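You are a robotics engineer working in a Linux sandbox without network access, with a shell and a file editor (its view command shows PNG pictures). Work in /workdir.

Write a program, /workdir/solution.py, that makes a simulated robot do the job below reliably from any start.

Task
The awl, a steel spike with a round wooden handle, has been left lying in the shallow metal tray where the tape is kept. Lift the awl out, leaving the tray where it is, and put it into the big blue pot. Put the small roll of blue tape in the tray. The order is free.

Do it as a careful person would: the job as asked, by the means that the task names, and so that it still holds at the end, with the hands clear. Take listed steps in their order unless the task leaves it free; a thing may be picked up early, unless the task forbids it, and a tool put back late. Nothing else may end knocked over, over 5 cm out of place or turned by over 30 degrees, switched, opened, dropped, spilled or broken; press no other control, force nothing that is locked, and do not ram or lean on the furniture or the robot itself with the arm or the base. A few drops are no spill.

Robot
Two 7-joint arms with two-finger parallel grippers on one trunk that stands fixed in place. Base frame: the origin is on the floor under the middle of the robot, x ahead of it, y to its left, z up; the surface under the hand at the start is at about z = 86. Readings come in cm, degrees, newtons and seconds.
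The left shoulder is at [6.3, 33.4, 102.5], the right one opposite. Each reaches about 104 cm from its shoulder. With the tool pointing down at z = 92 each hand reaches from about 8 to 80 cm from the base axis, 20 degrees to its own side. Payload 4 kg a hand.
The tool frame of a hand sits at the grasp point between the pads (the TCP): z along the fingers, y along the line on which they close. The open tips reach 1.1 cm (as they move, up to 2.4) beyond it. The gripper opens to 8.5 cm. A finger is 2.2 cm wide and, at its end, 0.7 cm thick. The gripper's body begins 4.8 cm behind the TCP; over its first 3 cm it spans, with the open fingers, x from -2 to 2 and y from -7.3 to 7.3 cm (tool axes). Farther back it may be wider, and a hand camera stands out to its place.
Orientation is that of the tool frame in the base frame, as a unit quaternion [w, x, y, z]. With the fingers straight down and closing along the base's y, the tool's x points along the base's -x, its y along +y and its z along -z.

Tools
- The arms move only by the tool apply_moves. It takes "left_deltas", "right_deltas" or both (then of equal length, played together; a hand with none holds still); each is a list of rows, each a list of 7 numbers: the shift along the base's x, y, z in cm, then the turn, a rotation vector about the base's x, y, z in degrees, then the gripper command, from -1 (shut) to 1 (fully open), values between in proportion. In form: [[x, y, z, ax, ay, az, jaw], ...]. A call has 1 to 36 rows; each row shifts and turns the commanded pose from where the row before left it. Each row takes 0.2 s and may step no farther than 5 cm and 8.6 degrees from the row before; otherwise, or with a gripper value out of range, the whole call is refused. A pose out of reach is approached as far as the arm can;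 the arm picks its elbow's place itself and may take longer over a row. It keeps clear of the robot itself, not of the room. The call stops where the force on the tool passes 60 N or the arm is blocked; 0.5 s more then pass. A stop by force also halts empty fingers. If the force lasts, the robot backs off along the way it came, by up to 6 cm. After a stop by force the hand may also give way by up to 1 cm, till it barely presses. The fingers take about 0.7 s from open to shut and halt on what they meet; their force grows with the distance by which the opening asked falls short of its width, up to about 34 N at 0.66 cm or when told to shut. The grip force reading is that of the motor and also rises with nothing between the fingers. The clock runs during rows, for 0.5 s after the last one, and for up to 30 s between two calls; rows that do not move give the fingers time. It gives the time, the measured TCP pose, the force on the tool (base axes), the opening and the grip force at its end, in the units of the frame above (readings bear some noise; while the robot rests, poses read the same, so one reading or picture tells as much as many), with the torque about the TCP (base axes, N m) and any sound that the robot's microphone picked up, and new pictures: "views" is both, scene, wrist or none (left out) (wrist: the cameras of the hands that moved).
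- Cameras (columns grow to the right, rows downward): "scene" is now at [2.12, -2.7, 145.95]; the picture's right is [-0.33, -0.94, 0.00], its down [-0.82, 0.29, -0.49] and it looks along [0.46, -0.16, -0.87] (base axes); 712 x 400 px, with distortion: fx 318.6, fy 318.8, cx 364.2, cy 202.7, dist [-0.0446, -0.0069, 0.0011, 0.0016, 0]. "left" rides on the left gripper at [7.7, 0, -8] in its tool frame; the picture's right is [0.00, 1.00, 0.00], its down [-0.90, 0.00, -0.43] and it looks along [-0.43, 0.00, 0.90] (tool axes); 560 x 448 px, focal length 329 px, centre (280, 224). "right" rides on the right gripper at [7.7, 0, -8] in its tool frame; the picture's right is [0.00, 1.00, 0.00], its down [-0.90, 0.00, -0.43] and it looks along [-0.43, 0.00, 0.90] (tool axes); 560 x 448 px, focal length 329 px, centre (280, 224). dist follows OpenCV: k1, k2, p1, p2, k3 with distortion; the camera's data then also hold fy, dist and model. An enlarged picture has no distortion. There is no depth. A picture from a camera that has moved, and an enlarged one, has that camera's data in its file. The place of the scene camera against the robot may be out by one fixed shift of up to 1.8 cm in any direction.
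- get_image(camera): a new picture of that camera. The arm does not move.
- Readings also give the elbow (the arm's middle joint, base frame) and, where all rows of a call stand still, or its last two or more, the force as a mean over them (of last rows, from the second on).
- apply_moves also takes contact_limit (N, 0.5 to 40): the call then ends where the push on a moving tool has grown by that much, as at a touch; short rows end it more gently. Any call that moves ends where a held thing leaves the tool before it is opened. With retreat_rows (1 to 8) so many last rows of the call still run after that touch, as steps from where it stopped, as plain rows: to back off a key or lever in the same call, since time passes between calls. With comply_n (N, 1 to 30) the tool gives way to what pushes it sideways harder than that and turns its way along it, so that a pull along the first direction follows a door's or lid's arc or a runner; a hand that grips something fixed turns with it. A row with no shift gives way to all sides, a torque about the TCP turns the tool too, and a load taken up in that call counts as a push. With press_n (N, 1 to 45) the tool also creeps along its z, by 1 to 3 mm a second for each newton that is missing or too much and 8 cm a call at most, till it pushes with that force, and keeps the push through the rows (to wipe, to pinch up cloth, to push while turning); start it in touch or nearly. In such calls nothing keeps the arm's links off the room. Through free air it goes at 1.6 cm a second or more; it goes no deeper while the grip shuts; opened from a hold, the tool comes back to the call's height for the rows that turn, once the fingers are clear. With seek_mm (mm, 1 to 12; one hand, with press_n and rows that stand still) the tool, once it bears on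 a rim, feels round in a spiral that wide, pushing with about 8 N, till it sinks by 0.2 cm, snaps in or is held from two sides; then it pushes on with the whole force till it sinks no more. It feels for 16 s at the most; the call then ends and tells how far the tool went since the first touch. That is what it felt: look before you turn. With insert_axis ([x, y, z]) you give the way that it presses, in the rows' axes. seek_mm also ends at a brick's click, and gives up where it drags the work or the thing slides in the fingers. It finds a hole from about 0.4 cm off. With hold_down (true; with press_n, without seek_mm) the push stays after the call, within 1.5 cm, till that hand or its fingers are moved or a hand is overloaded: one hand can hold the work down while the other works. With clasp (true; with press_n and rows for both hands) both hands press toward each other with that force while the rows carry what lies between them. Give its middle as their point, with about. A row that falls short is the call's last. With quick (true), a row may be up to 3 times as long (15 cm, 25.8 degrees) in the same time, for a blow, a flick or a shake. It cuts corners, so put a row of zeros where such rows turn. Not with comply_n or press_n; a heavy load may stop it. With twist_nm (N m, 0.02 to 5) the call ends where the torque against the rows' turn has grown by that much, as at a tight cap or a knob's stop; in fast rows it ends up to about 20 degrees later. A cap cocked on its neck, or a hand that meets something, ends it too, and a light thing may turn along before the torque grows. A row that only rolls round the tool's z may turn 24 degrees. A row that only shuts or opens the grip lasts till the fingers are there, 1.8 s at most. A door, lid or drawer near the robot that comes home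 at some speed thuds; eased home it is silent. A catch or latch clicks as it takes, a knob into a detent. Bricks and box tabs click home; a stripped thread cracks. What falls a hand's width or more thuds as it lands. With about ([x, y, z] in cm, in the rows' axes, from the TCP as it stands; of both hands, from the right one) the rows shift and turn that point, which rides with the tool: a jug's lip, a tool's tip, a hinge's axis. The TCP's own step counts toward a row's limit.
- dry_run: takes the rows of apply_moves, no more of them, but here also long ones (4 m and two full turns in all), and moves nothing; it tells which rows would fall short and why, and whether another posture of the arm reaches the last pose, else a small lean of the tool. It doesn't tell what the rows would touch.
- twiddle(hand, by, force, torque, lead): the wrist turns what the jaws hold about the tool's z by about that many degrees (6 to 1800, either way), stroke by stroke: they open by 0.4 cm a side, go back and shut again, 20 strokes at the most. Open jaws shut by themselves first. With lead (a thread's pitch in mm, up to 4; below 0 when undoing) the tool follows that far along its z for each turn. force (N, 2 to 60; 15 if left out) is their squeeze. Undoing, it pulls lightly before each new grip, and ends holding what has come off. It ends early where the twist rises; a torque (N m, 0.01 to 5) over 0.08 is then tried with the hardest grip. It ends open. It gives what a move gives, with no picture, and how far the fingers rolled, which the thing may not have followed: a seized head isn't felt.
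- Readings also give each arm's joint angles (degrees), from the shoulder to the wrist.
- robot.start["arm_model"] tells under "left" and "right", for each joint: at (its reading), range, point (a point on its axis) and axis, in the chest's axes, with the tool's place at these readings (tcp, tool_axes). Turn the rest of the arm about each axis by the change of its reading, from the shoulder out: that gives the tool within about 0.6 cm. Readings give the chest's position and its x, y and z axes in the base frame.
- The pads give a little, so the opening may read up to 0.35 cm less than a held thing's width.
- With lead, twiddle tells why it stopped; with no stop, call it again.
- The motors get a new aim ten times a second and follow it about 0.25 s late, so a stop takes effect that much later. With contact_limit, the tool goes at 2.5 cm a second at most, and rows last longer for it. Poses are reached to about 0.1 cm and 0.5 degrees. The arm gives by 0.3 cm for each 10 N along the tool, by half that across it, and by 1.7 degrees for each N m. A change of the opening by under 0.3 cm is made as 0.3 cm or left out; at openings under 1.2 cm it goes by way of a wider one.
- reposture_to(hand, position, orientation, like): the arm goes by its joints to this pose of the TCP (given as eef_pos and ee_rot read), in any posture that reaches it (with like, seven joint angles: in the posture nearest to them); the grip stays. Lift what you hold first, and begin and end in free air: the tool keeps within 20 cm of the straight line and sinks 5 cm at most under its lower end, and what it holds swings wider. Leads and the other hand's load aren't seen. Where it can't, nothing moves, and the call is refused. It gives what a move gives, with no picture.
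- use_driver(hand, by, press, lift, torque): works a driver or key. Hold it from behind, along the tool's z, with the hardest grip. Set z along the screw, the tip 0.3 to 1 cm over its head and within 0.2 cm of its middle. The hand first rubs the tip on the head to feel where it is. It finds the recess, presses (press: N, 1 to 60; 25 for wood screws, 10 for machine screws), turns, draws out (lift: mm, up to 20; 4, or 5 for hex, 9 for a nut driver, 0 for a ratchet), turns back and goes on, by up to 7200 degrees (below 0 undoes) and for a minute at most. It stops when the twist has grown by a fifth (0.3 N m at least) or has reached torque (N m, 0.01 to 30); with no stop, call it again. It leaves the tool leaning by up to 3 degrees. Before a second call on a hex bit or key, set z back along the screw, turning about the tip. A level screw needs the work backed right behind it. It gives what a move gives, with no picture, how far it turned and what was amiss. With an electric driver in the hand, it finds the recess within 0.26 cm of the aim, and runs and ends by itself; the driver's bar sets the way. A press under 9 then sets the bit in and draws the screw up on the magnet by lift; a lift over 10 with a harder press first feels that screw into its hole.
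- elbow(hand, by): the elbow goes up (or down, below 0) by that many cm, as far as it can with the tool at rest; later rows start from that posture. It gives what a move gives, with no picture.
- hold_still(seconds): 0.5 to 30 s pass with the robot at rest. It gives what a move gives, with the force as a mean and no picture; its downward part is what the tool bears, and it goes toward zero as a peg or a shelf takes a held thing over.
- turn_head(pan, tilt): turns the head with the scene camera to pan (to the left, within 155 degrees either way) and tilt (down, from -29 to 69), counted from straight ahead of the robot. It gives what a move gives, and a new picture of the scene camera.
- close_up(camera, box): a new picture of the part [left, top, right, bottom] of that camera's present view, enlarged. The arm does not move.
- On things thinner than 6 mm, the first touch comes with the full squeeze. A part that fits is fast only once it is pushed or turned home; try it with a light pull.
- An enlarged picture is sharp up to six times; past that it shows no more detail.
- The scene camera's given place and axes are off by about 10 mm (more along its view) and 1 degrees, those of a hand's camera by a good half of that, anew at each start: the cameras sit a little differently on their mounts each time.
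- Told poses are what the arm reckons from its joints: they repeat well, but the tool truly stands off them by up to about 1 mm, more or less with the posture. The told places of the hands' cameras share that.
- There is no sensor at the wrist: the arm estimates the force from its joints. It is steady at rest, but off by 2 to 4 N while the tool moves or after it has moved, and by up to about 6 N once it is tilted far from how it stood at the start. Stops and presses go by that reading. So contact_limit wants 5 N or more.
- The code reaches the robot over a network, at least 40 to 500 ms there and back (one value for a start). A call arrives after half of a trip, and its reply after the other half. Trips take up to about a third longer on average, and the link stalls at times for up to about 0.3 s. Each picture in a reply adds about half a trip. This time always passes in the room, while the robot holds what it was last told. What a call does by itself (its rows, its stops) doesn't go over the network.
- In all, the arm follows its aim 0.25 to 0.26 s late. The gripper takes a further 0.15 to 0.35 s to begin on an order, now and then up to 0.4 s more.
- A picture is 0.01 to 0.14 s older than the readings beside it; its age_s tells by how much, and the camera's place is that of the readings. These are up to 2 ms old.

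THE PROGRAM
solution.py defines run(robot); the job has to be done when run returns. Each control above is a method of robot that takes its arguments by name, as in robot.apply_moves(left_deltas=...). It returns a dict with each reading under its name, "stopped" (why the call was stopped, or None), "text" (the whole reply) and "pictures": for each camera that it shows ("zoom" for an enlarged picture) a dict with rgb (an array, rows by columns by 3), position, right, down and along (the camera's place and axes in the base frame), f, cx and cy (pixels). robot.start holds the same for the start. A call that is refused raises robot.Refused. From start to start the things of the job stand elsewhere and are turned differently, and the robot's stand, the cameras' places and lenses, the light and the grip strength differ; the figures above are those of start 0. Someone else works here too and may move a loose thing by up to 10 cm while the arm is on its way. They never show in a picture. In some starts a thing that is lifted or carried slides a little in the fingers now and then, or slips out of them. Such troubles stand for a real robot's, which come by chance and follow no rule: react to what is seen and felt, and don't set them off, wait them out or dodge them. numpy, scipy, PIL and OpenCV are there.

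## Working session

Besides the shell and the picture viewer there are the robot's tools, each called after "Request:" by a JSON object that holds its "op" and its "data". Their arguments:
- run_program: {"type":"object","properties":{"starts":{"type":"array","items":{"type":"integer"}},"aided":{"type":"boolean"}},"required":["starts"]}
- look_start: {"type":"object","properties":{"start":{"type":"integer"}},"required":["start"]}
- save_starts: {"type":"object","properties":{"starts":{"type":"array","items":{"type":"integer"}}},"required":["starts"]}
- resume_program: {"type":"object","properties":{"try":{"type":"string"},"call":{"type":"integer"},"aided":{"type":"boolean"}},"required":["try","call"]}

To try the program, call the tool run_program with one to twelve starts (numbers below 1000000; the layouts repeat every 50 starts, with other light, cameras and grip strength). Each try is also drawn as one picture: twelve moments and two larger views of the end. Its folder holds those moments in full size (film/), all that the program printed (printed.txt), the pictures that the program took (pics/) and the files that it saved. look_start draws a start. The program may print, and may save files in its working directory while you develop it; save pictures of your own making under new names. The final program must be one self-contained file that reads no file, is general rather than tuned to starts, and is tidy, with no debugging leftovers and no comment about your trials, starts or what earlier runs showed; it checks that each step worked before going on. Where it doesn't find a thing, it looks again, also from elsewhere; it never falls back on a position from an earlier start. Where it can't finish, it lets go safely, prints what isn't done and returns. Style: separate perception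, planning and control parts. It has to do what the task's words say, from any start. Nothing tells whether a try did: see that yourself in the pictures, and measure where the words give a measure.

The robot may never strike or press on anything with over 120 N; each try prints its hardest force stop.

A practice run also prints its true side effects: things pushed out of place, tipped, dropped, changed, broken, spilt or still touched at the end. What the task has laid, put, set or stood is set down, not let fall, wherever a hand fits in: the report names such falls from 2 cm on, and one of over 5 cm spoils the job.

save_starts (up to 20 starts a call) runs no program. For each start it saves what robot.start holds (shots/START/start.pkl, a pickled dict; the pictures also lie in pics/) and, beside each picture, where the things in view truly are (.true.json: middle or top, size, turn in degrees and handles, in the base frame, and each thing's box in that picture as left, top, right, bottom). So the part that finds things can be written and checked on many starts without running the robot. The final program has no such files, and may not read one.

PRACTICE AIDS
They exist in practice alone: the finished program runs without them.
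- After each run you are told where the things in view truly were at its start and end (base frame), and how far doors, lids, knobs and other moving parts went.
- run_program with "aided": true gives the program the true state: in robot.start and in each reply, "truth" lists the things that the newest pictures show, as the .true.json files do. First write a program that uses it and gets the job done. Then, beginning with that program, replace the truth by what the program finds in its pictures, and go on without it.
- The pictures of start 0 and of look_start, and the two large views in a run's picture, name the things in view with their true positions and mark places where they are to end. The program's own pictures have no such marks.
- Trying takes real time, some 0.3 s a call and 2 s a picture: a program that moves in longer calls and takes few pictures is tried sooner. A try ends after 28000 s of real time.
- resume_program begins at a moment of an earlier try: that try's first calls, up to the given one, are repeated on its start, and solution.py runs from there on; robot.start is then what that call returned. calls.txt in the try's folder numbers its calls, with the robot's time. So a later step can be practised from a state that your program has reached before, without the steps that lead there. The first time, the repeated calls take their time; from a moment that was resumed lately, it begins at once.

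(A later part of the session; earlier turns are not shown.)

```bash
cd /workdir && python3 dev/show.py 012_start52 88 122 | grep -v "look scene$\|look right$\|find pot" | cut -c1-170; python3 dev/show.py 012_start54 38 64 | grep -v "look scene$\|look right$\|find pot\|find tray\|find tape" | cut -c1-170
```

```text
89 apply_mov set_down>move>_dropping>set_opening>_dropping t121.6 l [39.  13.1 92.8] w7.13 F[0 2 0] q[ 33  18   3 108  -1  53 -22] 
90 apply_mov set_down>move>_dropping>set_opening>_dropping t123.9 l [39.  13.1 92.8] w0.00 F[-1  2  0] q[ 33  18   3 108  -1  53 -22] 
       PRINT Trying again: the tape was let go.
91 apply_mov park>travel>rise>move>_dropping t126.1 l [ 39.   13.1 103. ] w0.00 F[ 1 -1 -1] q[ 33  12   3  96  -1  72 -22] 
93 apply_mov park>travel>move>_dropping t129.6 l [ 30.1  43.9 114. ] w8.51 F[-1  0 -1] q[ 13 -10  31  97   5  91  67] 
94 look scene [awl [42.2, -23.1, 91.1] -98.0 134] [pot [42.2, -23.2, 91.0] -98.0 0] [tape [38.7, 12.6, 88.2] -142.0 17] [tray [39.0, 10.0, 87.1] -90.0 0]
       find tray 1 ([38.99, 9.97, 86.07], 'x', [0.0, 1.0, 0.0], 's0.91 v1.00') 0.0s
       find tape 1 ([39.41, 12.74, 87.21], 'x', [-0.04, -0.08, 1.0], 's0.80 v1.00') 0.0s
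96 apply_mov look_down_at>bring_up>travel>move>_dropping t132.8 l [ 39.4  12.8 108.9] w8.51 F[0 2 0] q[34 11  4 86 -1 83 51] 
97 look left
       find tray 1 ([38.97, 9.97, 86.07], 'x', [0.0, 1.0, 0.0], 's0.90 v1.00') 0.0s
       find tape 1 ([38.74, 12.37, 88.48], 'x', [0.03, -0.12, 0.99], 's0.86 v1.00') 0.0s
       PRINT Trying again: there is no room to take the tape.
99 apply_mov park>travel>move>_dropping t136.0 l [ 29.9  44.1 114.2] w8.51 F[ 1 -1 -1] q[ 12 -10  31  96   4  91  68] 
       find tray 1 ([38.99, 9.94, 86.07], 'x', [-0.0, 1.0, 0.0], 's0.93 v1.00') 0.0s
       find tape 1 ([38.56, 12.49, 88.59], 'x', [-0.0, -0.19, 0.98], 's0.86 v1.00') 0.1s
102 apply_mov look_down_at>bring_up>travel>move>_dropping t139.9 l [ 38.7  12.5 109.1] w8.51 F[ 0  1 -1] q[34 10  2 87  0 83 50] 
103 look left
       find tray 1 ([38.95, 9.99, 86.07], 'x', [0.0, 1.0, 0.0], 's0.91 v1.00') 0.0s
       find tape 1 ([38.74, 12.34, 88.85], 'x', [-0.0, -0.18, 0.98], 's0.99 v1.00') 0.0s
105 apply_mov take>hover>bring_up>travel>move>_dropping t143.9 l [ 38.6  12.  103.1] w8.51 F[0 1 2] q[ 30  12  -3  95   0  72 104] 
107 look left
       find tape 2 ([38.59, 12.48, 88.66], 'x', [0.02, -0.29, 0.96], 's0.90 v1.00') 0.1s
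       find tray 2 ([38.95, 10.01, 86.07], 'x', [0.0, 1.0, 0.0], 's0.92 v1.00') 0.0s
109 apply_mov take>hover>move>_dropping t147.5 l [38.5 12.2 92.9] w8.51 F[-1  2  0] q[ 37  26  -7  98  15  69 115] 
111 look left
       find tape 2 ([38.69, 12.56, 88.32], 'x', [-0.0, -0.31, 0.95], 's0.93 v1.00') 0.1s
112 apply_mov take>grip>move>_dropping t149.1 l [38.8 12.3 92.5] w8.51 F[-2 -1  1] q[ 38  27  -5  98  14  68 116] 
113 apply_mov take>grip>feel_towards>_dropping t151.4 l [38.8 12.3 89.5] w8.51 F[-1  1  0] q[ 38  30  -4 100  15  64 114] 
114 apply_mov take>grip>set_opening>_dropping t153.8 l [38.8 12.3 89.5] w6.16 F[0 1 0] q[ 38  30  -4 100  15  64 114] 
115 apply_mov take>move>_dropping t155.3 l [38.7 12.3 94.3] w6.16 F[ 0  1 -2] q[ 38  26  -5  96  14  72 116] 
117 apply_mov set_down>move>_dropping t162.8 l [38.9 10.  92.6] w6.16 F[1 1 0] q[ 56  22  29 106 -13  56 -21] 
118 look scene [tape [38.8, 10.0, 91.3] 24.0 2] [tray [39.0, 10.1, 87.1] -90.0 0]
119 look left
120 look scene [tape [38.8, 10.0, 91.3] 25.0 2]
       in hand tape ([38.81, 9.96, 91.37], 'shift', [0.1, 0.02, -0.38], 'turn', [0.0, -2.0, 0.0], 's0.97 v0.82')
       find tray 2 ([38.92, 10.01, 86.07], 'x', [0.0, 1.0, 0.0], 's0.80 v0.51') 0.0s
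121 apply_mov set_down>lower>move>_dropping t164.7 l [39.   9.9 92.7] w6.16 F[0 0 0] q[ 59  20  30 108 -11  52 -24] 
122 apply_mov set_down>lower>feel_towards>_dropping t167.9 l [38.8 10.1 88.6] w6.16 F[1 0 2] q[ 58  24  30 112 -14  46 -21] stopped in row 11 (left hand): the force on th
123 apply_mov set_down>release>set_opening>_dropping t169.7 l [38.8 10.1 88.6] w7.15 F[1 0 2] q[ 58  24  30 112 -14  46 -21] 
40 apply_mov search_awl>look_down_at>bring_up>travel>move>_dropping t65.1 r [ 40.4 -25.2 108.8] w8.51 F[ 1 -2  0] q[ -7   7 -23  92   3  82  47] 
41 look right [awl [37.4, -28.2, 86.8] -143.0 8] [pot [46.1, -30.4, 91.0] 177.0 0] [tape [32.3, 20.0, 86.9] -3.0 0] [tray [44.0, 5.0, 87.1] -90.0 0]
       find awl 1 ([40.66, -25.55, 87.23], 'x', [-0.8, -0.6, -0.04], 's0.86 v1.00') 1.4s
43 apply_mov take>hover>bring_up>travel>move>_dropping t69.8 r [ 36.8 -27.5 102.9] w8.51 F[ 2 -2  3] q[ -8   3 -19 107   1  71  24] 
       find awl 2 ([40.61, -25.59, 87.02], 'x', [-0.79, -0.61, -0.03], 's0.85 v1.00') 0.0s
47 apply_mov take>hover>move>_dropping t74.0 r [ 36.8 -27.4  92.4] w2.64 F[ 3 -1  2] q[ 27  14 -14 127  42  54 -36] 
       find awl 2 ([40.72, -25.7, 86.93], 'x', [-0.78, -0.6, -0.2], 's0.86 v0.84') 0.0s
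50 apply_mov take>grip>move>_dropping t76.1 r [ 36.9 -27.6  91.9] w2.64 F[ 1 -2  2] q[ 27  15 -14 127  43  54 -37] 
51 apply_mov take>grip>feel_towards>_dropping t78.7 r [ 37.  -27.6  89. ] w2.64 F[ 2 -2  4] q[ 28  19 -13 129  47  49 -42] 
52 apply_mov take>grip>set_opening>_dropping t80.7 r [ 37.  -27.6  88.9] w1.63 F[ 2 -2  2] q[ 28  19 -13 129  47  49 -42] 
53 apply_mov take>move>_dropping t82.3 r [ 36.9 -27.6  93.7] w1.63 F[ 2 -3 -3] q[ 26  12 -15 125  40  56 -32] 
55 apply_mov set_down>move>_dropping t89.8 r [44.   2.3 94.5] w1.63 F[ 1 -3  0] q[ 33  43 -29  69  26  84  27] 
56 look scene [awl [44.0, 1.8, 92.2] -91.0 40] [pot [46.2, -30.5, 91.0] 177.0 0]
       in hand awl ([43.93, 2.02, 92.17], 'shift', [0.03, -0.0, -0.05], 'turn', [0.0, 5.0, -0.0], 's0.95 v1.00')
59 apply_mov set_down>lower>move>_dropping t92.5 r [44.   2.5 94.6] w1.63 F[ 1 -2 -1] q[ 37  46 -27  63  28  90  27] 
60 apply_mov set_down>lower>feel_towards>_dropping t95.9 r [43.8  2.5 90.4] w1.63 F[ 3 -2  3] q[ 37  48 -26  68  28  85  26] stopped in row 11 (right hand): the force on 
61 apply_mov set_down>release>set_opening>_dropping t97.8 r [43.8  2.5 90.4] w2.59 F[ 4 -2  2] q[ 37  48 -26  68  28  85  26] 
62 apply_mov set_down>move>_dropping t99.2 r [43.8  3.5 93.3] w2.59 F[ 1 -2 -1] q[ 38  47 -26  63  28  89  27] 
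       PRINT Trying again: the awl had to be laid down for a better grip.
63 apply_mov park>travel>rise>move>_dropping t101.5 r [ 43.8   3.4 102.9] w2.59 F[ 1 -1  1] q[ 27  35 -32  67  18  84  34] 
65 apply_mov park>travel>move>_dropping t105.4 r [ 29.9 -44.1 113.9] w8.48 F[0 0 0] q[-24  -7   1  96   0  91  75] 
```

```bash
cd /workdir && cat dev/build.sh && wc -l src/* && cat src/a_common.py src/b_perception.py
```

```text
#!/bin/sh
cd /workdir; cat src/[a-e]_*.py "$@" > solution.py; python3 -m py_compile solution.py && rm -rf __pycache__ && wc -l solution.py
  174 src/a_common.py
  501 src/b_perception.py
  253 src/c_planning.py
  168 src/d_control.py
  289 src/e_job.py
 1385 total
"""Lift the awl out of the tray, stand it in the blue pot, and lay the blue tape in the tray.

Parts: geometry and models, perception, planning, control, and the job itself.
Lengths are in cm and angles in degrees, in the robot's base frame unless said otherwise.
"""
from collections import namedtuple
from copy import copy
from functools import lru_cache
from itertools import combinations, product

import cv2
import numpy as np
from scipy.optimize import least_squares
from scipy.spatial import ConvexHull
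from scipy.spatial.transform import Rotation

# ======================================================================================
# Geometry and models
# ======================================================================================

UP = np.array([0.0, 0.0, 1.0])
TOOL_DOWN = np.diag([-1.0, 1.0, -1.0])
NOMINAL_BENCH_Z = 86.0
WORKSPACE = ((10.0, 78.0), (-66.0, 66.0))

POT_RADIUS, POT_FOOT_RADIUS, POT_HEIGHT, POT_WALL, POT_FLOOR = 5.78, 5.08, 10.0, 0.35, 0.6
TRAY_HALF, TRAY_CORNER, TRAY_HEIGHT, TRAY_WALL, TRAY_FLOOR = (6.0, 4.25), 1.45, 2.2, 0.3, 0.4
TAPE_RADIUS, TAPE_CORE_RADIUS, TAPE_HEIGHT = 3.1, 2.05, 1.9
# The awl's frame sits where its handle is gripped; x runs along the awl to the point.
AWL_POINT, AWL_FERRULE, AWL_BUTT, AWL_RADIUS = 10.8, 4.9, -2.6, 1.3
AWL_HANDLE = ((AWL_FERRULE, 0.68), (3.8, 0.68), (0.25, AWL_RADIUS), (-1.8, 1.19), (AWL_BUTT, 0.6))  # x, radius
AWL_SPIKE = ((AWL_POINT, 0.03), (8.0, 0.16), (AWL_FERRULE + 0.01, 0.2))
FULL_OPENING = 8.5


def unit(v):
    return np.asarray(v, float) / np.linalg.norm(v)


def wrap(angle):
    return (angle + 180.0) % 360.0 - 180.0


def azimuth(v):
    return float(np.degrees(np.arctan2(v[1], v[0])))


def heading(angle):
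    return np.array([np.cos(np.radians(angle)), np.sin(np.radians(angle)), 0.0])


def angle_between(a, b):
    return float(np.degrees(np.arctan2(np.linalg.norm(np.cross(a, b)), np.dot(a, b))))


def turn(rotation_vector):
    return Rotation.from_rotvec(rotation_vector, degrees=True).as_matrix()


def turn_vector(matrix):
    return Rotation.from_matrix(matrix).as_rotvec(degrees=True)


def swing(a, b):
    """The shortest rotation vector that takes direction a to direction b."""
    axis = np.cross(a, b)
    return axis / max(np.linalg.norm(axis), 1e-9) * angle_between(a, b)


def flat_distance(a, b):
    return float(np.linalg.norm((a - b)[:2]))


class Pose(namedtuple("Pose", "p R")):
    """A place p and a rotation matrix R."""

    def apply(self, points):
        return np.asarray(points, float) @ self.R.T + self.p

    def local(self, points):
        return (np.asarray(points, float) - self.p) @ self.R

    def then(self, inner):
        return Pose(self.apply(inner.p), self.R @ inner.R)

    def inverse(self):
        return Pose(-self.p @ self.R, self.R.T)

    def shifted(self, shift):
        return Pose(self.p + shift, self.R)

    def is_near(self, other, distance, angle):
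        return np.linalg.norm(self.p - other.p) < distance and np.linalg.norm(turn_vector(self.R @ other.R.T)) < angle


def upright(x, y, z, yaw=0.0):
    return Pose(np.array([x, y, z], float), turn(yaw * UP))


def awl_pose(grip_point, yaw, rise):
    """The awl with its point towards azimuth yaw and raised by the angle rise."""
    return Pose(np.asarray(grip_point, float), turn(yaw * UP) @ turn([0.0, -rise, 0.0]))


def pointing_down(point, yaw):
    """The tool with its fingers straight down; its camera lies on the side opposite to azimuth yaw."""
    return Pose(np.asarray(point, float), turn(yaw * UP) @ TOOL_DOWN)


def lean_and_yaw(tool):
    """Split the tool's orientation into a yaw about the vertical and, after it, a lean (a rotation vector)."""
    lean = swing(-UP, tool.R[:, 2])
    return lean, azimuth(-(turn(-lean) @ tool.R)[:, 0])


def ring(radius, z, count=72):
    a = np.linspace(0.0, 2.0 * np.pi, count, endpoint=False)
    return np.column_stack([radius * np.cos(a), radius * np.sin(a), np.full(count, z)])


def tray_ring(grow=0.0):
    points = ring(TRAY_CORNER + grow, TRAY_HEIGHT - 0.1, 40) @ turn(4.5 * UP).T
    points[:, :2] += np.sign(points[:, :2]) * (np.array(TRAY_HALF) - TRAY_CORNER)
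    return points


def densely(loop, spacing=0.3):
    """Points all along a closed polygon."""
    return np.vstack([np.linspace(a, b, int(np.linalg.norm(b - a) / spacing) + 1, endpoint=False)
                      for a, b in zip(loop, np.roll(loop, -1, axis=0))])


POT_POINTS = np.vstack([ring(POT_RADIUS, POT_HEIGHT), ring(POT_FOOT_RADIUS, 0.1)])
TAPE_POINTS = np.vstack([ring(TAPE_RADIUS, z * TAPE_HEIGHT) for z in (-0.5, 0.5)])
HANDLE_POINTS, WOOD_POINTS, FERRULE_POINTS, SPIKE_POINTS = (
    np.vstack([ring(r, x, 36)[:, [2, 0, 1]] for x, r in profile])
    for profile in (AWL_HANDLE, AWL_HANDLE[1:], AWL_HANDLE[:2], AWL_SPIKE))
SPIKE_AXIS = np.outer(np.linspace(AWL_FERRULE + 0.4, AWL_POINT, 16), [1.0, 0.0, 0.0])
SURFACES = {
    "pot": np.vstack([ring(r - inset, z) for r, z in np.linspace((POT_FOOT_RADIUS, 0.0), (POT_RADIUS, POT_HEIGHT), 9)
                      for inset in (0.0, POT_WALL)]),
    "tray": np.vstack([densely(tray_ring(grow)) * [1.0, 1.0, share]
                       for grow, share in ((0.0, 1.05), (-TRAY_WALL, 1.05), (0.0, 0.5), (-TRAY_WALL - 0.15, 0.5))]),
    "tape": np.vstack([TAPE_POINTS, TAPE_POINTS * [0.65, 0.65, 1.0]]),
    "awl": np.vstack([HANDLE_POINTS[::2], SPIKE_AXIS]),
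}


def awl_width(x):
    """The width of the awl between pads that are centred x along it."""
    return 2.0 * float(np.interp(np.clip(0.25, x - 1.0, x + 1.0), *zip(*(AWL_SPIKE + AWL_HANDLE)[::-1])))


def finger_reach(opening):
    """How far the finger tips stand out beyond the grasp point."""
    return float(np.interp(opening, [0.0, 2.6, 3.6, 6.2, 7.3, 8.5], [2.4, 2.3, 2.25, 1.8, 1.45, 1.05]))


@lru_cache(maxsize=64)
def hand_parts(opening):
    """The hand as ten convex solids in the tool frame, eight corners each; the first six are the fingers."""
    def solid(*ends):
        return np.array([(x, y, z) for z, xs, ys in ends for x in xs for y in ys])

    def block(zs, xs, ys):
        return solid((zs[0], xs, ys), (zs[1], xs, ys))

    w, tip = opening / 2.0, finger_reach(opening)
    finger = [block((tip, tip - 0.6), (-1.1, 1.1), (w, w + 0.7)),
              block((tip - 0.6, tip - 4.2), (-1.1, 1.1), (w, w + 1.3)),
              solid((tip - 4.2, (-1.4, 1.4), (w, w + 3.0)), (-7.8, (-2.0, 2.0), (0.6, 6.3 + 0.24 * w)))]
    body = [block((-4.7, -8.0), (-2.0, 2.0), (-4.4, 4.4)), block((-8.0, -34.0), (-5.5, 3.8), (-3.9, 3.9)),
            block((-8.0, -12.5), (3.8, 9.8), (-1.5, 1.5)), block((-12.5, -18.0), (3.8, 8.0), (-4.7, 4.7))]
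    return np.array(finger + [part * [1.0, -1.0, 1.0] for part in finger] + body)


# ======================================================================================
# Perception
# ======================================================================================

MAP_SCALE = 5.0  # pixels per cm in top-down maps
Contour = namedtuple("Contour", "points normals image contrast line", defaults=[0.0])  # line: its half width, if it is one
Edges = namedtuple("Edges", "view contour search pixels found seen")
Fit = namedtuple("Fit", "pose support seen")  # seen: the share of the outline in view; support: of that, on edges


class Camera:
    """What has been learnt of one camera: the error of its mount and the bench's colour in it."""

    def __init__(self, doubt):
        self.spread = doubt * np.array([0.4, 0.4, 0.5, 0.7, 0.7, 0.7])
        self.mount = np.zeros(6)
        self.bench_colour = None


class View:
    """One picture with its geometry and its colour maps; screens are the robot's parts that block the view."""

    def __init__(self, picture, camera, bench_z, screens):
        self.camera = camera
        axes = np.column_stack([picture["right"], picture["down"], picture["along"]])
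        self.told = Pose(np.array(picture["position"], float), Rotation.from_matrix(axes).as_matrix())
        self.focal = np.array([picture["f"], picture.get("fy", picture["f"])])
        self.centre = np.array([picture["cx"], picture["cy"]]) - 0.5
        self.distortion = np.array(picture.get("dist", np.zeros(5)), float)
        self.rgb = cv2.GaussianBlur(np.asarray(picture["rgb"], np.float32), (0, 0), 0.7)
        self.frame = np.pad(np.ones(np.subtract(self.rgb.shape[:2], 6), np.float32), 3)
        self.clear = self.frame.copy()
        for corners in screens:
            self.hide(corners)
        if camera.bench_colour is None:
            grid = TopView(WORKSPACE, bench_z)
            colours = grid.read(self, self.rgb)[grid.read(self, self.clear) > 0.99]
            warmth = colours[:, 0] - colours[:, 2]
            camera.bench_colour = np.median(colours[warmth >= np.percentile(warmth, 60)], axis=0)
        balanced = self.rgb / camera.bench_colour.astype(np.float32)
        red, green, blue = np.moveaxis(balanced, 2, 0)
        logs = np.log(balanced + 0.06)
        self.colours = 2.0 * logs - logs.mean(2, keepdims=True)  # hue counts double
        self.blueness = logs[..., 2] - logs[..., 0]  # 0 on the bench, 0.5 on steel, 1.4 on blue
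        self.blue = (self.blueness > 0.9) & (green > 1.2 * red)
        self.steeliness = np.where(self.blue, np.float32(0.3), np.clip(self.blueness, -0.1, 0.8))
        self.greyness = -np.abs(self.blueness - 0.55)
        self.lightness = np.log((red + green + blue) / 3.0 + 0.1)
        self.slopes = np.hypot(*np.gradient(cv2.GaussianBlur(self.lightness, (0, 0), 1.5)))
        self.woodiness = np.minimum(1.2 * red - 0.7 * blue - 0.5, 0.55) - np.minimum(self.blueness, 0.9)

    @property
    def eye(self):
        return self.told.then(Pose(self.camera.mount[:3], turn(self.camera.mount[3:])))

    def project(self, points):
        local = self.eye.local(points)
        xy = np.clip(local[..., :2] / np.maximum(local[..., 2:], 1e-3), -1.8, 1.8)
        if self.distortion.any():
            k1, k2, p1, p2, k3 = self.distortion
            x, y, r2 = xy[..., 0], xy[..., 1], np.minimum((xy ** 2).sum(-1), 2.5)
            xy = xy * (1 + r2 * (k1 + r2 * (k2 + r2 * k3)))[..., None] + np.stack(
                [2 * p1 * x * y + p2 * (r2 + 2 * x * x), p1 * (r2 + 2 * y * y) + 2 * p2 * x * y], -1)
        return xy * self.focal + self.centre

    def at_height(self, pixels, z):
        """Where the rays of these pixels meet the level z."""
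        xy = (np.asarray(pixels, float).reshape(-1, 2) - self.centre) / self.focal
        if self.distortion.any():
            xy = cv2.undistortPoints(xy[:, None], np.eye(3), self.distortion)[:, 0]
        eye = self.eye
        rays = np.column_stack([xy, np.ones(len(xy))]) @ eye.R.T
        return eye.p + rays * ((z - eye.p[2]) / np.minimum(rays[:, 2:], -1e-3))

    def region(self, points, margin=0):
        """The mask of the pixels that a convex thing covers."""
        mask = np.zeros(self.clear.shape, np.uint8)
        hull = cv2.convexHull(np.round(self.project(points)).astype(np.int32))
        cv2.fillConvexPoly(mask, hull, 1)
        if margin:
            cv2.polylines(mask, [hull], True, 1, 2 * margin)
        return mask > 0

    def hide(self, points):
        """Mark what lies behind a convex thing as not to be seen."""
        self.clear[self.region(points, 4)] = 0.0

    def unscreened(self):
        """This view with nothing hidden, for a thing that lies in front of the screens."""
        view = copy(self)
        view.clear = self.frame
        return view

    def faces(self, point):
        """Whether a point lies in the picture or within 4 cm of it."""
        local, half = self.eye.local(point), np.array(self.clear.shape[::-1]) / 2.0
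        middle, reach = local[2] * (half - self.centre) / self.focal, local[2] * half / self.focal
        return local[2] > 4.0 and bool(np.all(np.abs(local[:2] - middle) < reach + 4.0))

    def scale_at(self, point):
        return self.focal[0] / np.linalg.norm(point - self.eye.p)


def sample(image, pixels):
    return cv2.remap(image, pixels.astype(np.float32), None, cv2.INTER_LINEAR)


class TopView:
    """A level grid over the bench; rows run along x and columns along y."""

    def __init__(self, bounds, z):
        xs, ys = (np.arange(low, high, 1.0 / MAP_SCALE) for low, high in bounds)
        self.points = np.stack([*np.meshgrid(xs, ys, indexing="ij"), np.full((len(xs), len(ys)), z)], -1)

    def read(self, view, image):
        blur = 0.4 * view.scale_at(np.array([*view.eye.p[:2], self.points[0, 0, 2]])) / MAP_SCALE
        return sample(cv2.GaussianBlur(image, (0, 0), blur), view.project(self.points))


def around(point, reach):
    return (point[0] - reach, point[0] + reach), (point[1] - reach, point[1] + reach)


def in_workspace(point):
    return all(low <= value <= high for value, (low, high) in zip(point, WORKSPACE))


# ---- Calibration of the hand cameras on the grain of the bench ------------------------

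def bench_matches(views, bench_z, search):
    """Pixels that show the same spot of bare bench in two views, for each pair of views."""
    grid, half, step = TopView(WORKSPACE, bench_z), 11, 10
    reach = int(search * MAP_SCALE)
    maps = []
    for view in views:
        grey = np.log(grid.read(view, view.rgb.sum(2)) + 20.0)
        bare = grid.read(view, view.clear * (view.blueness < 0.45)) > 0.9
        usable = cv2.erode(bare.astype(np.uint8), np.ones((2 * half + 5,) * 2, np.uint8)) > 0
        maps.append((cv2.GaussianBlur(grey, (0, 0), 0.8) - cv2.GaussianBlur(grey, (0, 0), 4.0), usable))
    matches, edge = [], half + reach
    for i, j in combinations(range(len(views)), 2):
        (first, usable_first), (second, usable_second) = maps[i], maps[j]
        here, there = [], []
        for r, c in np.argwhere((usable_first & usable_second)[edge:-edge:step, edge:-edge:step]) * step + edge:
            score = cv2.matchTemplate(second[r - edge:r + edge + 1, c - edge:c + edge + 1],
                                      first[r - half:r + half + 1, c - half:c + half + 1], cv2.TM_CCOEFF_NORMED)
            a, b = np.unravel_index(score.argmax(), score.shape)
            if score[a, b] > 0.65 and 0 < min(a, b) and max(a, b) < 2 * reach:
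                shift = [a - reach + peak_offset(*score[a - 1:a + 2, b]), b - reach + peak_offset(*score[a, b - 1:b + 2])]
                here.append(grid.points[r, c])
                there.append(grid.points[r, c] + np.array([*shift, 0.0]) / MAP_SCALE)
        if here:
            matches.append((views[i], views[i].project(here), views[j], views[j].project(there)))
    return matches


def peak_offset(before, top, after):
    return np.clip(0.5 * (before - after) / np.minimum(before - 2.0 * top + after, -1e-6), -0.5, 0.5)


def calibrate(views):
< truncated lines 347-394 >
...lace(points=contour.points[keep], normals=contour.normals[keep])


def find_edges(view, pose, contour, reach):
    """Search across a contour for the fall in its image (in a colour image: any change) or for a line's ridge."""
    def fall(a, b):
        return np.linalg.norm(a - b, axis=2) if a.ndim == 3 else a - b

    pixels = view.project(pose.apply(contour.points))
    scale = min(view.scale_at(pose.p), 60.0)
    search, gap = max(3, round(reach * scale)), 2 + int((contour.line or 0.05) * scale)
    offsets = np.arange(-search - gap - 1, search + gap + 2)
    tracks = pixels[:, None] + offsets[:, None] * contour.normals[:, None]
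    values, clear = sample(contour.image, tracks), sample(view.clear, tracks) > 0.99
    inner, middle, outer = values[:, :-2 * gap], values[:, gap:-gap], values[:, 2 * gap:]
    strength = fall(middle, np.maximum(inner, outer)) if contour.line else fall(inner, outer)
    clear = clear[:, :-2 * gap] & clear[:, 2 * gap:]
    offsets = offsets[gap:-gap]
    peaks = (strength[:, 1:-1] >= strength[:, :-2]) & (strength[:, 1:-1] >= strength[:, 2:]) & clear[:, 1:-1]
    merit = peaks * np.minimum(strength[:, 1:-1], 4.0 * contour.contrast) / (1.0 + (offsets[1:-1] / search) ** 2)
    rows, best = np.arange(len(pixels)), merit.argmax(1) + 1
    shift = offsets[best] + peak_offset(*(strength[rows, best + k] for k in (-1, 0, 1)))
    found = (merit.max(1) > 0) & (strength[rows, best] > contour.contrast)
    return Edges(view, contour, search, pixels + shift[:, None] * contour.normals, found, clear[:, search + 1])


def fit_outline(views, contours_of, place, spread, reach):
    """Refine the pose place(0) until its contours lie on edges in all the views that show it.

    spread is how far each of place's arguments is expected to go, reach how far off (cm) the edges may be.
    """
    spread = np.array(spread, float)
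    values = np.zeros(len(spread))
    views = [view for view in views if view.faces(place(values).p)]
    if not views:
        return Fit(place(values), 0.0, 0.0)

    def misses(values):
        pose = place(values)
        return np.concatenate([((e.view.project(pose.apply(e.contour.points)) - e.pixels) * e.contour.normals).sum(1)
                               for e in edges])

    def per_point(value_of):
        return np.concatenate([np.broadcast_to(value_of(e), len(e.pixels)) for e in edges])

    for share in (1.0, 0.7, 0.45, 0.25, 0.12, 0.0):
        pose = place(values)
        edges = [find_edges(view, pose, contour, share * reach) for view in views for contour in contours_of(view, pose)]
        found, search = per_point(lambda e: e.found), per_point(lambda e: e.search)
        for _ in range(3):
            miss = misses(values)
            slopes = np.column_stack([(misses(values + step) - miss) / 0.01 for step in 0.01 * np.diag(spread)])
            weight = 0.25 * found / (1.0 + (miss / (0.3 * search)) ** 2)
            values = values - spread * np.linalg.solve(slopes.T @ (weight[:, None] * slopes) + np.eye(len(spread)),
                                                       slopes.T @ (weight * miss) + values / spread)
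    seen = per_point(lambda e: e.seen)
    agree = found & seen & (np.abs(misses(values)) < per_point(lambda e: 1.2 + 0.06 * e.view.scale_at(pose.p)))
    best_seen = max(seen[per_point(lambda e: e.view is view)].mean() for view in views)
    return Fit(place(values), agree.sum() / max(seen.sum(), 1), best_seen)


def best_fit(fits, support, seen):
    fits = [fit for fit in fits if fit.support >= support and fit.seen >= seen and in_workspace(fit.pose.p)]
    return max(fits, key=lambda fit: fit.support * fit.seen ** 0.25, default=None)


def box(x0, x1, y0, y1):
    return np.array([(x0, y0), (x1, y0), (x1, y1), (x0, y1)])


def sweep(grid, layers, yaws, count):
    """The best few (point, yaw, score) for a pattern on a top view.

    Each layer is (map, plus, minus, full): the map's mean over the polygon plus should exceed that over
    the rest of the polygon minus by full. The layers' scores are multiplied.
    """
    size = int(12.0 * MAP_SCALE)

    def cover(polygon, yaw):
        corners = (np.array(polygon) @ turn(yaw * UP)[:2, :2].T)[:, ::-1] * MAP_SCALE + size
        kernel = np.zeros((2 * size + 1,) * 2, np.uint8)
        return cv2.fillPoly(kernel, [np.round(corners * 16).astype(np.int32)], 1, shift=4) > 0

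    scores = np.ones((len(yaws), *grid.points.shape[:2]), np.float32)
    for (k, yaw), (image, plus, minus, full) in product(enumerate(yaws), layers):
        inside = cover(plus, yaw)
        outside = cover(minus, yaw) & ~inside
        kernel = (inside / inside.sum() - outside / outside.sum()).astype(np.float32)
        scores[k] *= np.maximum(cv2.filter2D(image, -1, kernel) / full, 0.02)
    top, hits = scores.max(0), []
    for _ in range(count):
        r, c = np.unravel_index(top.argmax(), top.shape)
        hits.append((grid.points[r, c], yaws[scores[:, r, c].argmax()], float(top[r, c])))
        top[np.linalg.norm(grid.points - grid.points[r, c], axis=2) < 2.5] = 0.0
    return hits


# ---- The four things ---------------------------------------------------------------------

def blue_patches(views, height, least_area, most_area):
    """The middles of the blue patches whose size (cm^2) suits a thing at this height."""
    middles = []
    for view in views:
        mask = cv2.morphologyEx((view.blue & (view.clear > 0)).astype(np.uint8), cv2.MORPH_OPEN, np.ones((2, 2)))
        for border in cv2.findContours(mask, cv2.RETR_EXTERNAL, cv2.CHAIN_APPROX_SIMPLE)[0]:
            moments = cv2.moments(cv2.convexHull(border))
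            if moments["m00"] > 30:
                middle = view.at_height(np.array([moments["m10"], moments["m01"]]) / moments["m00"], height)[0]
                if in_workspace(middle) and least_area < moments["m00"] / view.scale_at(middle) ** 2 < most_area:
                    middles.append((view, middle))
    return middles


def is_blue(views, points, share):
    masks = [(view, view.region(points) & (view.clear > 0)) for view in views if view.faces(points.mean(0))]
    return sum(view.blue[mask].sum() for view, mask in masks) > share * sum(mask.sum() for _, mask in masks)


def pot_contours(view, pose):
    return [Contour(*outline(view, pose, POT_POINTS, 120), view.blueness, 0.25)]


def find_pot(views, bench_z, expected):
    guesses = [middle for _, middle in blue_patches(views, bench_z + 0.6 * POT_HEIGHT, 25.0, 600.0)]
    fits = [fit_outline(views, pot_contours, lambda v: upright(*(guess[:2] + v), bench_z), (3.0, 3.0), 3.0)
            for guess in guesses + ([expected.p] if expected else [])]
    return best_fit([fit for fit in fits if is_blue(views, fit.pose.apply(POT_POINTS), 0.5)], 0.6, 0.25)


def wood_in_pot(view, pot):
    """The area (cm^2) of wood that shows in the pot's mouth."""
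    mouth = pot.apply(ring(POT_RADIUS - 0.6, POT_HEIGHT))
    if not view.faces(mouth.mean(0)):
        return 0.0
    wood = view.region(mouth) & (view.clear > 0) & (view.blueness < 0.35)
    return wood.sum() / view.scale_at(mouth.mean(0)) ** 2


def tape_contours(view, pose):
    facing = 1.0 if pose.local(view.eye.p)[2] > 0 else -1.0
    core = ring(TAPE_CORE_RADIUS, facing * TAPE_HEIGHT / 2.0)
    return [Contour(*outline(view, pose, TAPE_POINTS), view.blueness, 0.3),
            Contour(*outline(view, pose, core, 50), -view.blueness, 0.3)]


def refit_tape(views, pose, spread, reach):
    """The tape's pose near the given one; spread is three shifts and two tilts in its own frame."""
    fit = fit_outline(views, tape_contours, lambda v: pose.then(Pose(v[:3], turn([v[3], v[4], 0.0]))), spread, reach)
    return fit if is_blue(views, fit.pose.apply(TAPE_POINTS), 0.15) else fit._replace(support=0.0)


def find_tape(views, bench_z, expected):
    """The tape lying flat or, failing that, leaning on something or standing on its edge."""
    patches = blue_patches(views, bench_z + TAPE_HEIGHT / 2.0, 8.0, 110.0)
    guesses = [upright(*middle) for _, middle in patches] + ([expected] if expected else [])
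    fits = [refit_tape(views, guess, (2.0, 2.0, 0.4, 4.0, 4.0), 1.5) for guess in guesses]
    if not best_fit(fits, 0.8, 0.45):
        for (view, middle), tilt, side in product(patches, (30.0, 85.0), range(0, 360, 60)):
            centre = view.at_height(view.project(middle), bench_z + 1.0 + 2.2 * np.sin(np.radians(tilt)))[0]
            fits.append(refit_tape(views, Pose(centre, turn(tilt * heading(side))), (2, 2, 1, 15, 15), 1.2))
    return best_fit(fits, 0.7, 0.45)


def tray_contours(view, pose):
    """The rim as a light line, and as the border of the steel where it hides the outer wall."""
    points, normals = outline(view, pose, tray_ring(), 100)
    wall = ((view.project(pose.apply(points * [0.96, 0.95, 0.0])) - view.project(pose.apply(points))) * normals).sum(1)
    bare = wall <= max(2.0, wall.min())
    return [Contour(points[bare], normals[bare], view.steeliness, 0.1),
            Contour(*outline(view, pose, tray_ring(-0.12), 70), view.lightness, 0.06, 0.12)]


def tray_candidates(view, bench_z, bounds):
    grid = TopView(bounds, bench_z + TRAY_HEIGHT)
    steel = grid.read(view, np.minimum(view.steeliness, 0.45) * view.clear)
    a, b = TRAY_HALF
    sides = [(box(1 - a, a - 1, b - 0.6, b), box(1 - a, a - 1, b + 0.8, b + 1.6)),
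             (box(a - 0.6, a, 1 - b, b - 1), box(a + 0.8, a + 1.6, 1 - b, b - 1))]
    layers = [(steel, sign * inner, sign * outer, 0.3) for inner, outer in sides for sign in (1, -1)]
    hits = sweep(grid, layers, np.arange(0.0, 180.0, 7.5), 3)
    return [upright(*point[:2], bench_z, yaw) for point, yaw, score in hits if score > 0.02]


def find_tray(views, bench_z, expected):
    def refit(pose):
        return fit_outline(views, tray_contours, lambda v: pose.then(upright(v[0], v[1], 0.0, v[2])), (1, 1, 5), 0.5)

    near = expected and best_fit([refit(expected)], 0.62, 0.4)
    bounds = around(expected.p, 22.0) if expected else WORKSPACE
    return near or best_fit([refit(pose) for view in views for pose in tray_candidates(view, bench_z, bounds)], 0.55, 0.5)


def awl_contours(view, pose):
    """The borders of the awl's parts as changes of colour, the handle's also as that of wood, the spike as a line."""
    def border(piece, count, *others):
        return uncovered(view, pose, Contour(*outline(view, pose, piece, count), view.colours, 0.2), *others)

    along = np.diff(view.project(pose.apply(SPIKE_AXIS[[0, -1]])), axis=0)[0] + 1e-6
    across = np.tile(unit([along[1], -along[0]]), (len(SPIKE_AXIS), 1))
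    handle = [border(WOOD_POINTS, 64, FERRULE_POINTS), border(FERRULE_POINTS, 20, WOOD_POINTS)]
    spike = [border(SPIKE_POINTS, 40, FERRULE_POINTS, WOOD_POINTS),
             uncovered(view, pose, Contour(SPIKE_AXIS, across, view.greyness, 0.06, 0.25), FERRULE_POINTS, WOOD_POINTS)]
    wood = [contour._replace(image=view.woodiness, contrast=0.15) for contour in handle]
    return [contour for contour in handle + spike + wood if len(contour.points)]


def refit_awl(views, pose, spread, reach):
    """The awl's pose near the given one; spread is three shifts in its own frame, then yaw and rise."""
    return fit_outline(views, awl_contours, lambda v: pose.then(awl_pose(v[:3], v[3], v[4])), spread, reach)


def awl_candidates(view, bench_z, bounds):
    """Places that look like a wooden handle with a steel spike."""
    grid = TopView(bounds, bench_z + AWL_RADIUS + 0.3)
    handle = [(x, r) for x, r in AWL_HANDLE] + [(x, -r) for x, r in AWL_HANDLE[::-1]]
    wood = grid.read(view, np.clip(view.woodiness, -0.3, 0.8) * view.clear)
    steel = grid.read(view, np.clip(view.blueness, -0.2, 0.7) * view.clear)
    ridge = cv2.dilate(cv2.morphologyEx(steel, cv2.MORPH_TOPHAT, np.ones((5, 5))), np.ones((3, 3)))
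    spike = (AWL_FERRULE + 1.0, AWL_POINT - 0.5)
    layers = [(wood, handle, box(AWL_BUTT - 1.0, AWL_FERRULE + 1.5, -2.0, 2.0), 0.5),
              (ridge, box(*spike, -0.25, 0.25), box(*spike, -1.4, 1.4), 0.1)]
    hits = sweep(grid, layers, np.arange(0.0, 360.0, 6.0), 3)
    return [awl_pose(point, yaw, 2.0) for point, yaw, score in hits if score > 0.15]


def find_awl(views, bench_z, expected):
    """The awl lying in the tray or on the bench, in the nearest view only: from afar its edges mislead."""
    view = min(views, key=lambda view: view.eye.p[2])

    def best_of(poses):
        return best_fit([refit_awl([view], pose, (1.0, 1.0, 0.4, 6.0, 8.0), 0.6) for pose in poses], 0.73, 0.6)

    return (expected and best_of([expected])) or best_of(awl_candidates(view, bench_z, WORKSPACE))


def roughness(views, points):
    """How strong the edges are at these points of the bench: low where it is bare."""
    values = [0.0]
    for view in views:
        if view.faces(points.mean(0)):
            scale, pixels = view.scale_at(points.mean(0)), view.project(points)[None]
            seen = sample(view.clear, pixels) > 0.99
            slopes = sample(view.slopes, pixels) * scale
            values.append(float(np.mean(slopes * seen)))
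    return max(values)


def find_in_hand(head_view, hand_view, name, expected):
    """The pose of a held thing, which may have slid or pivoted between the pads."""
    def refit(slide, pivot):
        guess = expected.then(Pose(np.array([slide, 0.0, 0.0]), turn([0.0, pivot, 0.0])))
        if name == "awl":
            return refit_awl([head_view, hand_view.unscreened()], guess, (0.6, 0.15, 0.3, 1.5, 8.0), 0.6)
        return refit_tape([head_view, hand_view], guess, (1.0, 0.15, 0.6, 2.0, 10.0), 0.8)

    unchanged = best_fit([refit(0.0, 0.0)], 0.88, 0.4)
    return unchanged or best_fit([refit(*start) for start in product((0.0, 1.0), range(-40, 61, 10))], 0.7, 0.4)


class World:
    """Where the things of the job were last seen."""

    FINDERS = {"pot": find_pot, "tray": find_tray, "tape": find_tape, "awl": find_awl}

    def __init__(self, bench_z):
        self.bench_z = bench_z
        self.poses = dict.fromkeys(self.FINDERS)

    def observe(self, name, views):
        fit = self.FINDERS[name](views, self.bench_z, self.poses[name])
        if fit:
            self.poses[name] = fit.pose
        return fit is not None

    def sees_awl_in_pot(self, views):
        return self.observe("pot", views) and max(wood_in_pot(view, self.poses["pot"]) for view in views) > 2.0

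    def over_tray(self, points, grow=0.0):
        return np.all(np.abs(self.poses["tray"].local(points)[..., :2]) < np.array(TRAY_HALF) + grow, axis=-1)

    def floor_under(self, points):
        return self.bench_z + TRAY_FLOOR * self.over_tray(points)

    def sees_tape_in_tray(self, views):
        self.observe("tray", views)
        if not self.observe("tape", views):
            return False
        tape = self.poses["tape"]
        flat = abs(tape.R[2, 2]) > np.cos(np.radians(10.0))
        return bool(flat and self.over_tray(tape.p, 0.3 - TAPE_RADIUS)
                    and tape.p[2] < self.floor_under(tape.p) + TAPE_HEIGHT / 2.0 + 0.7)
```

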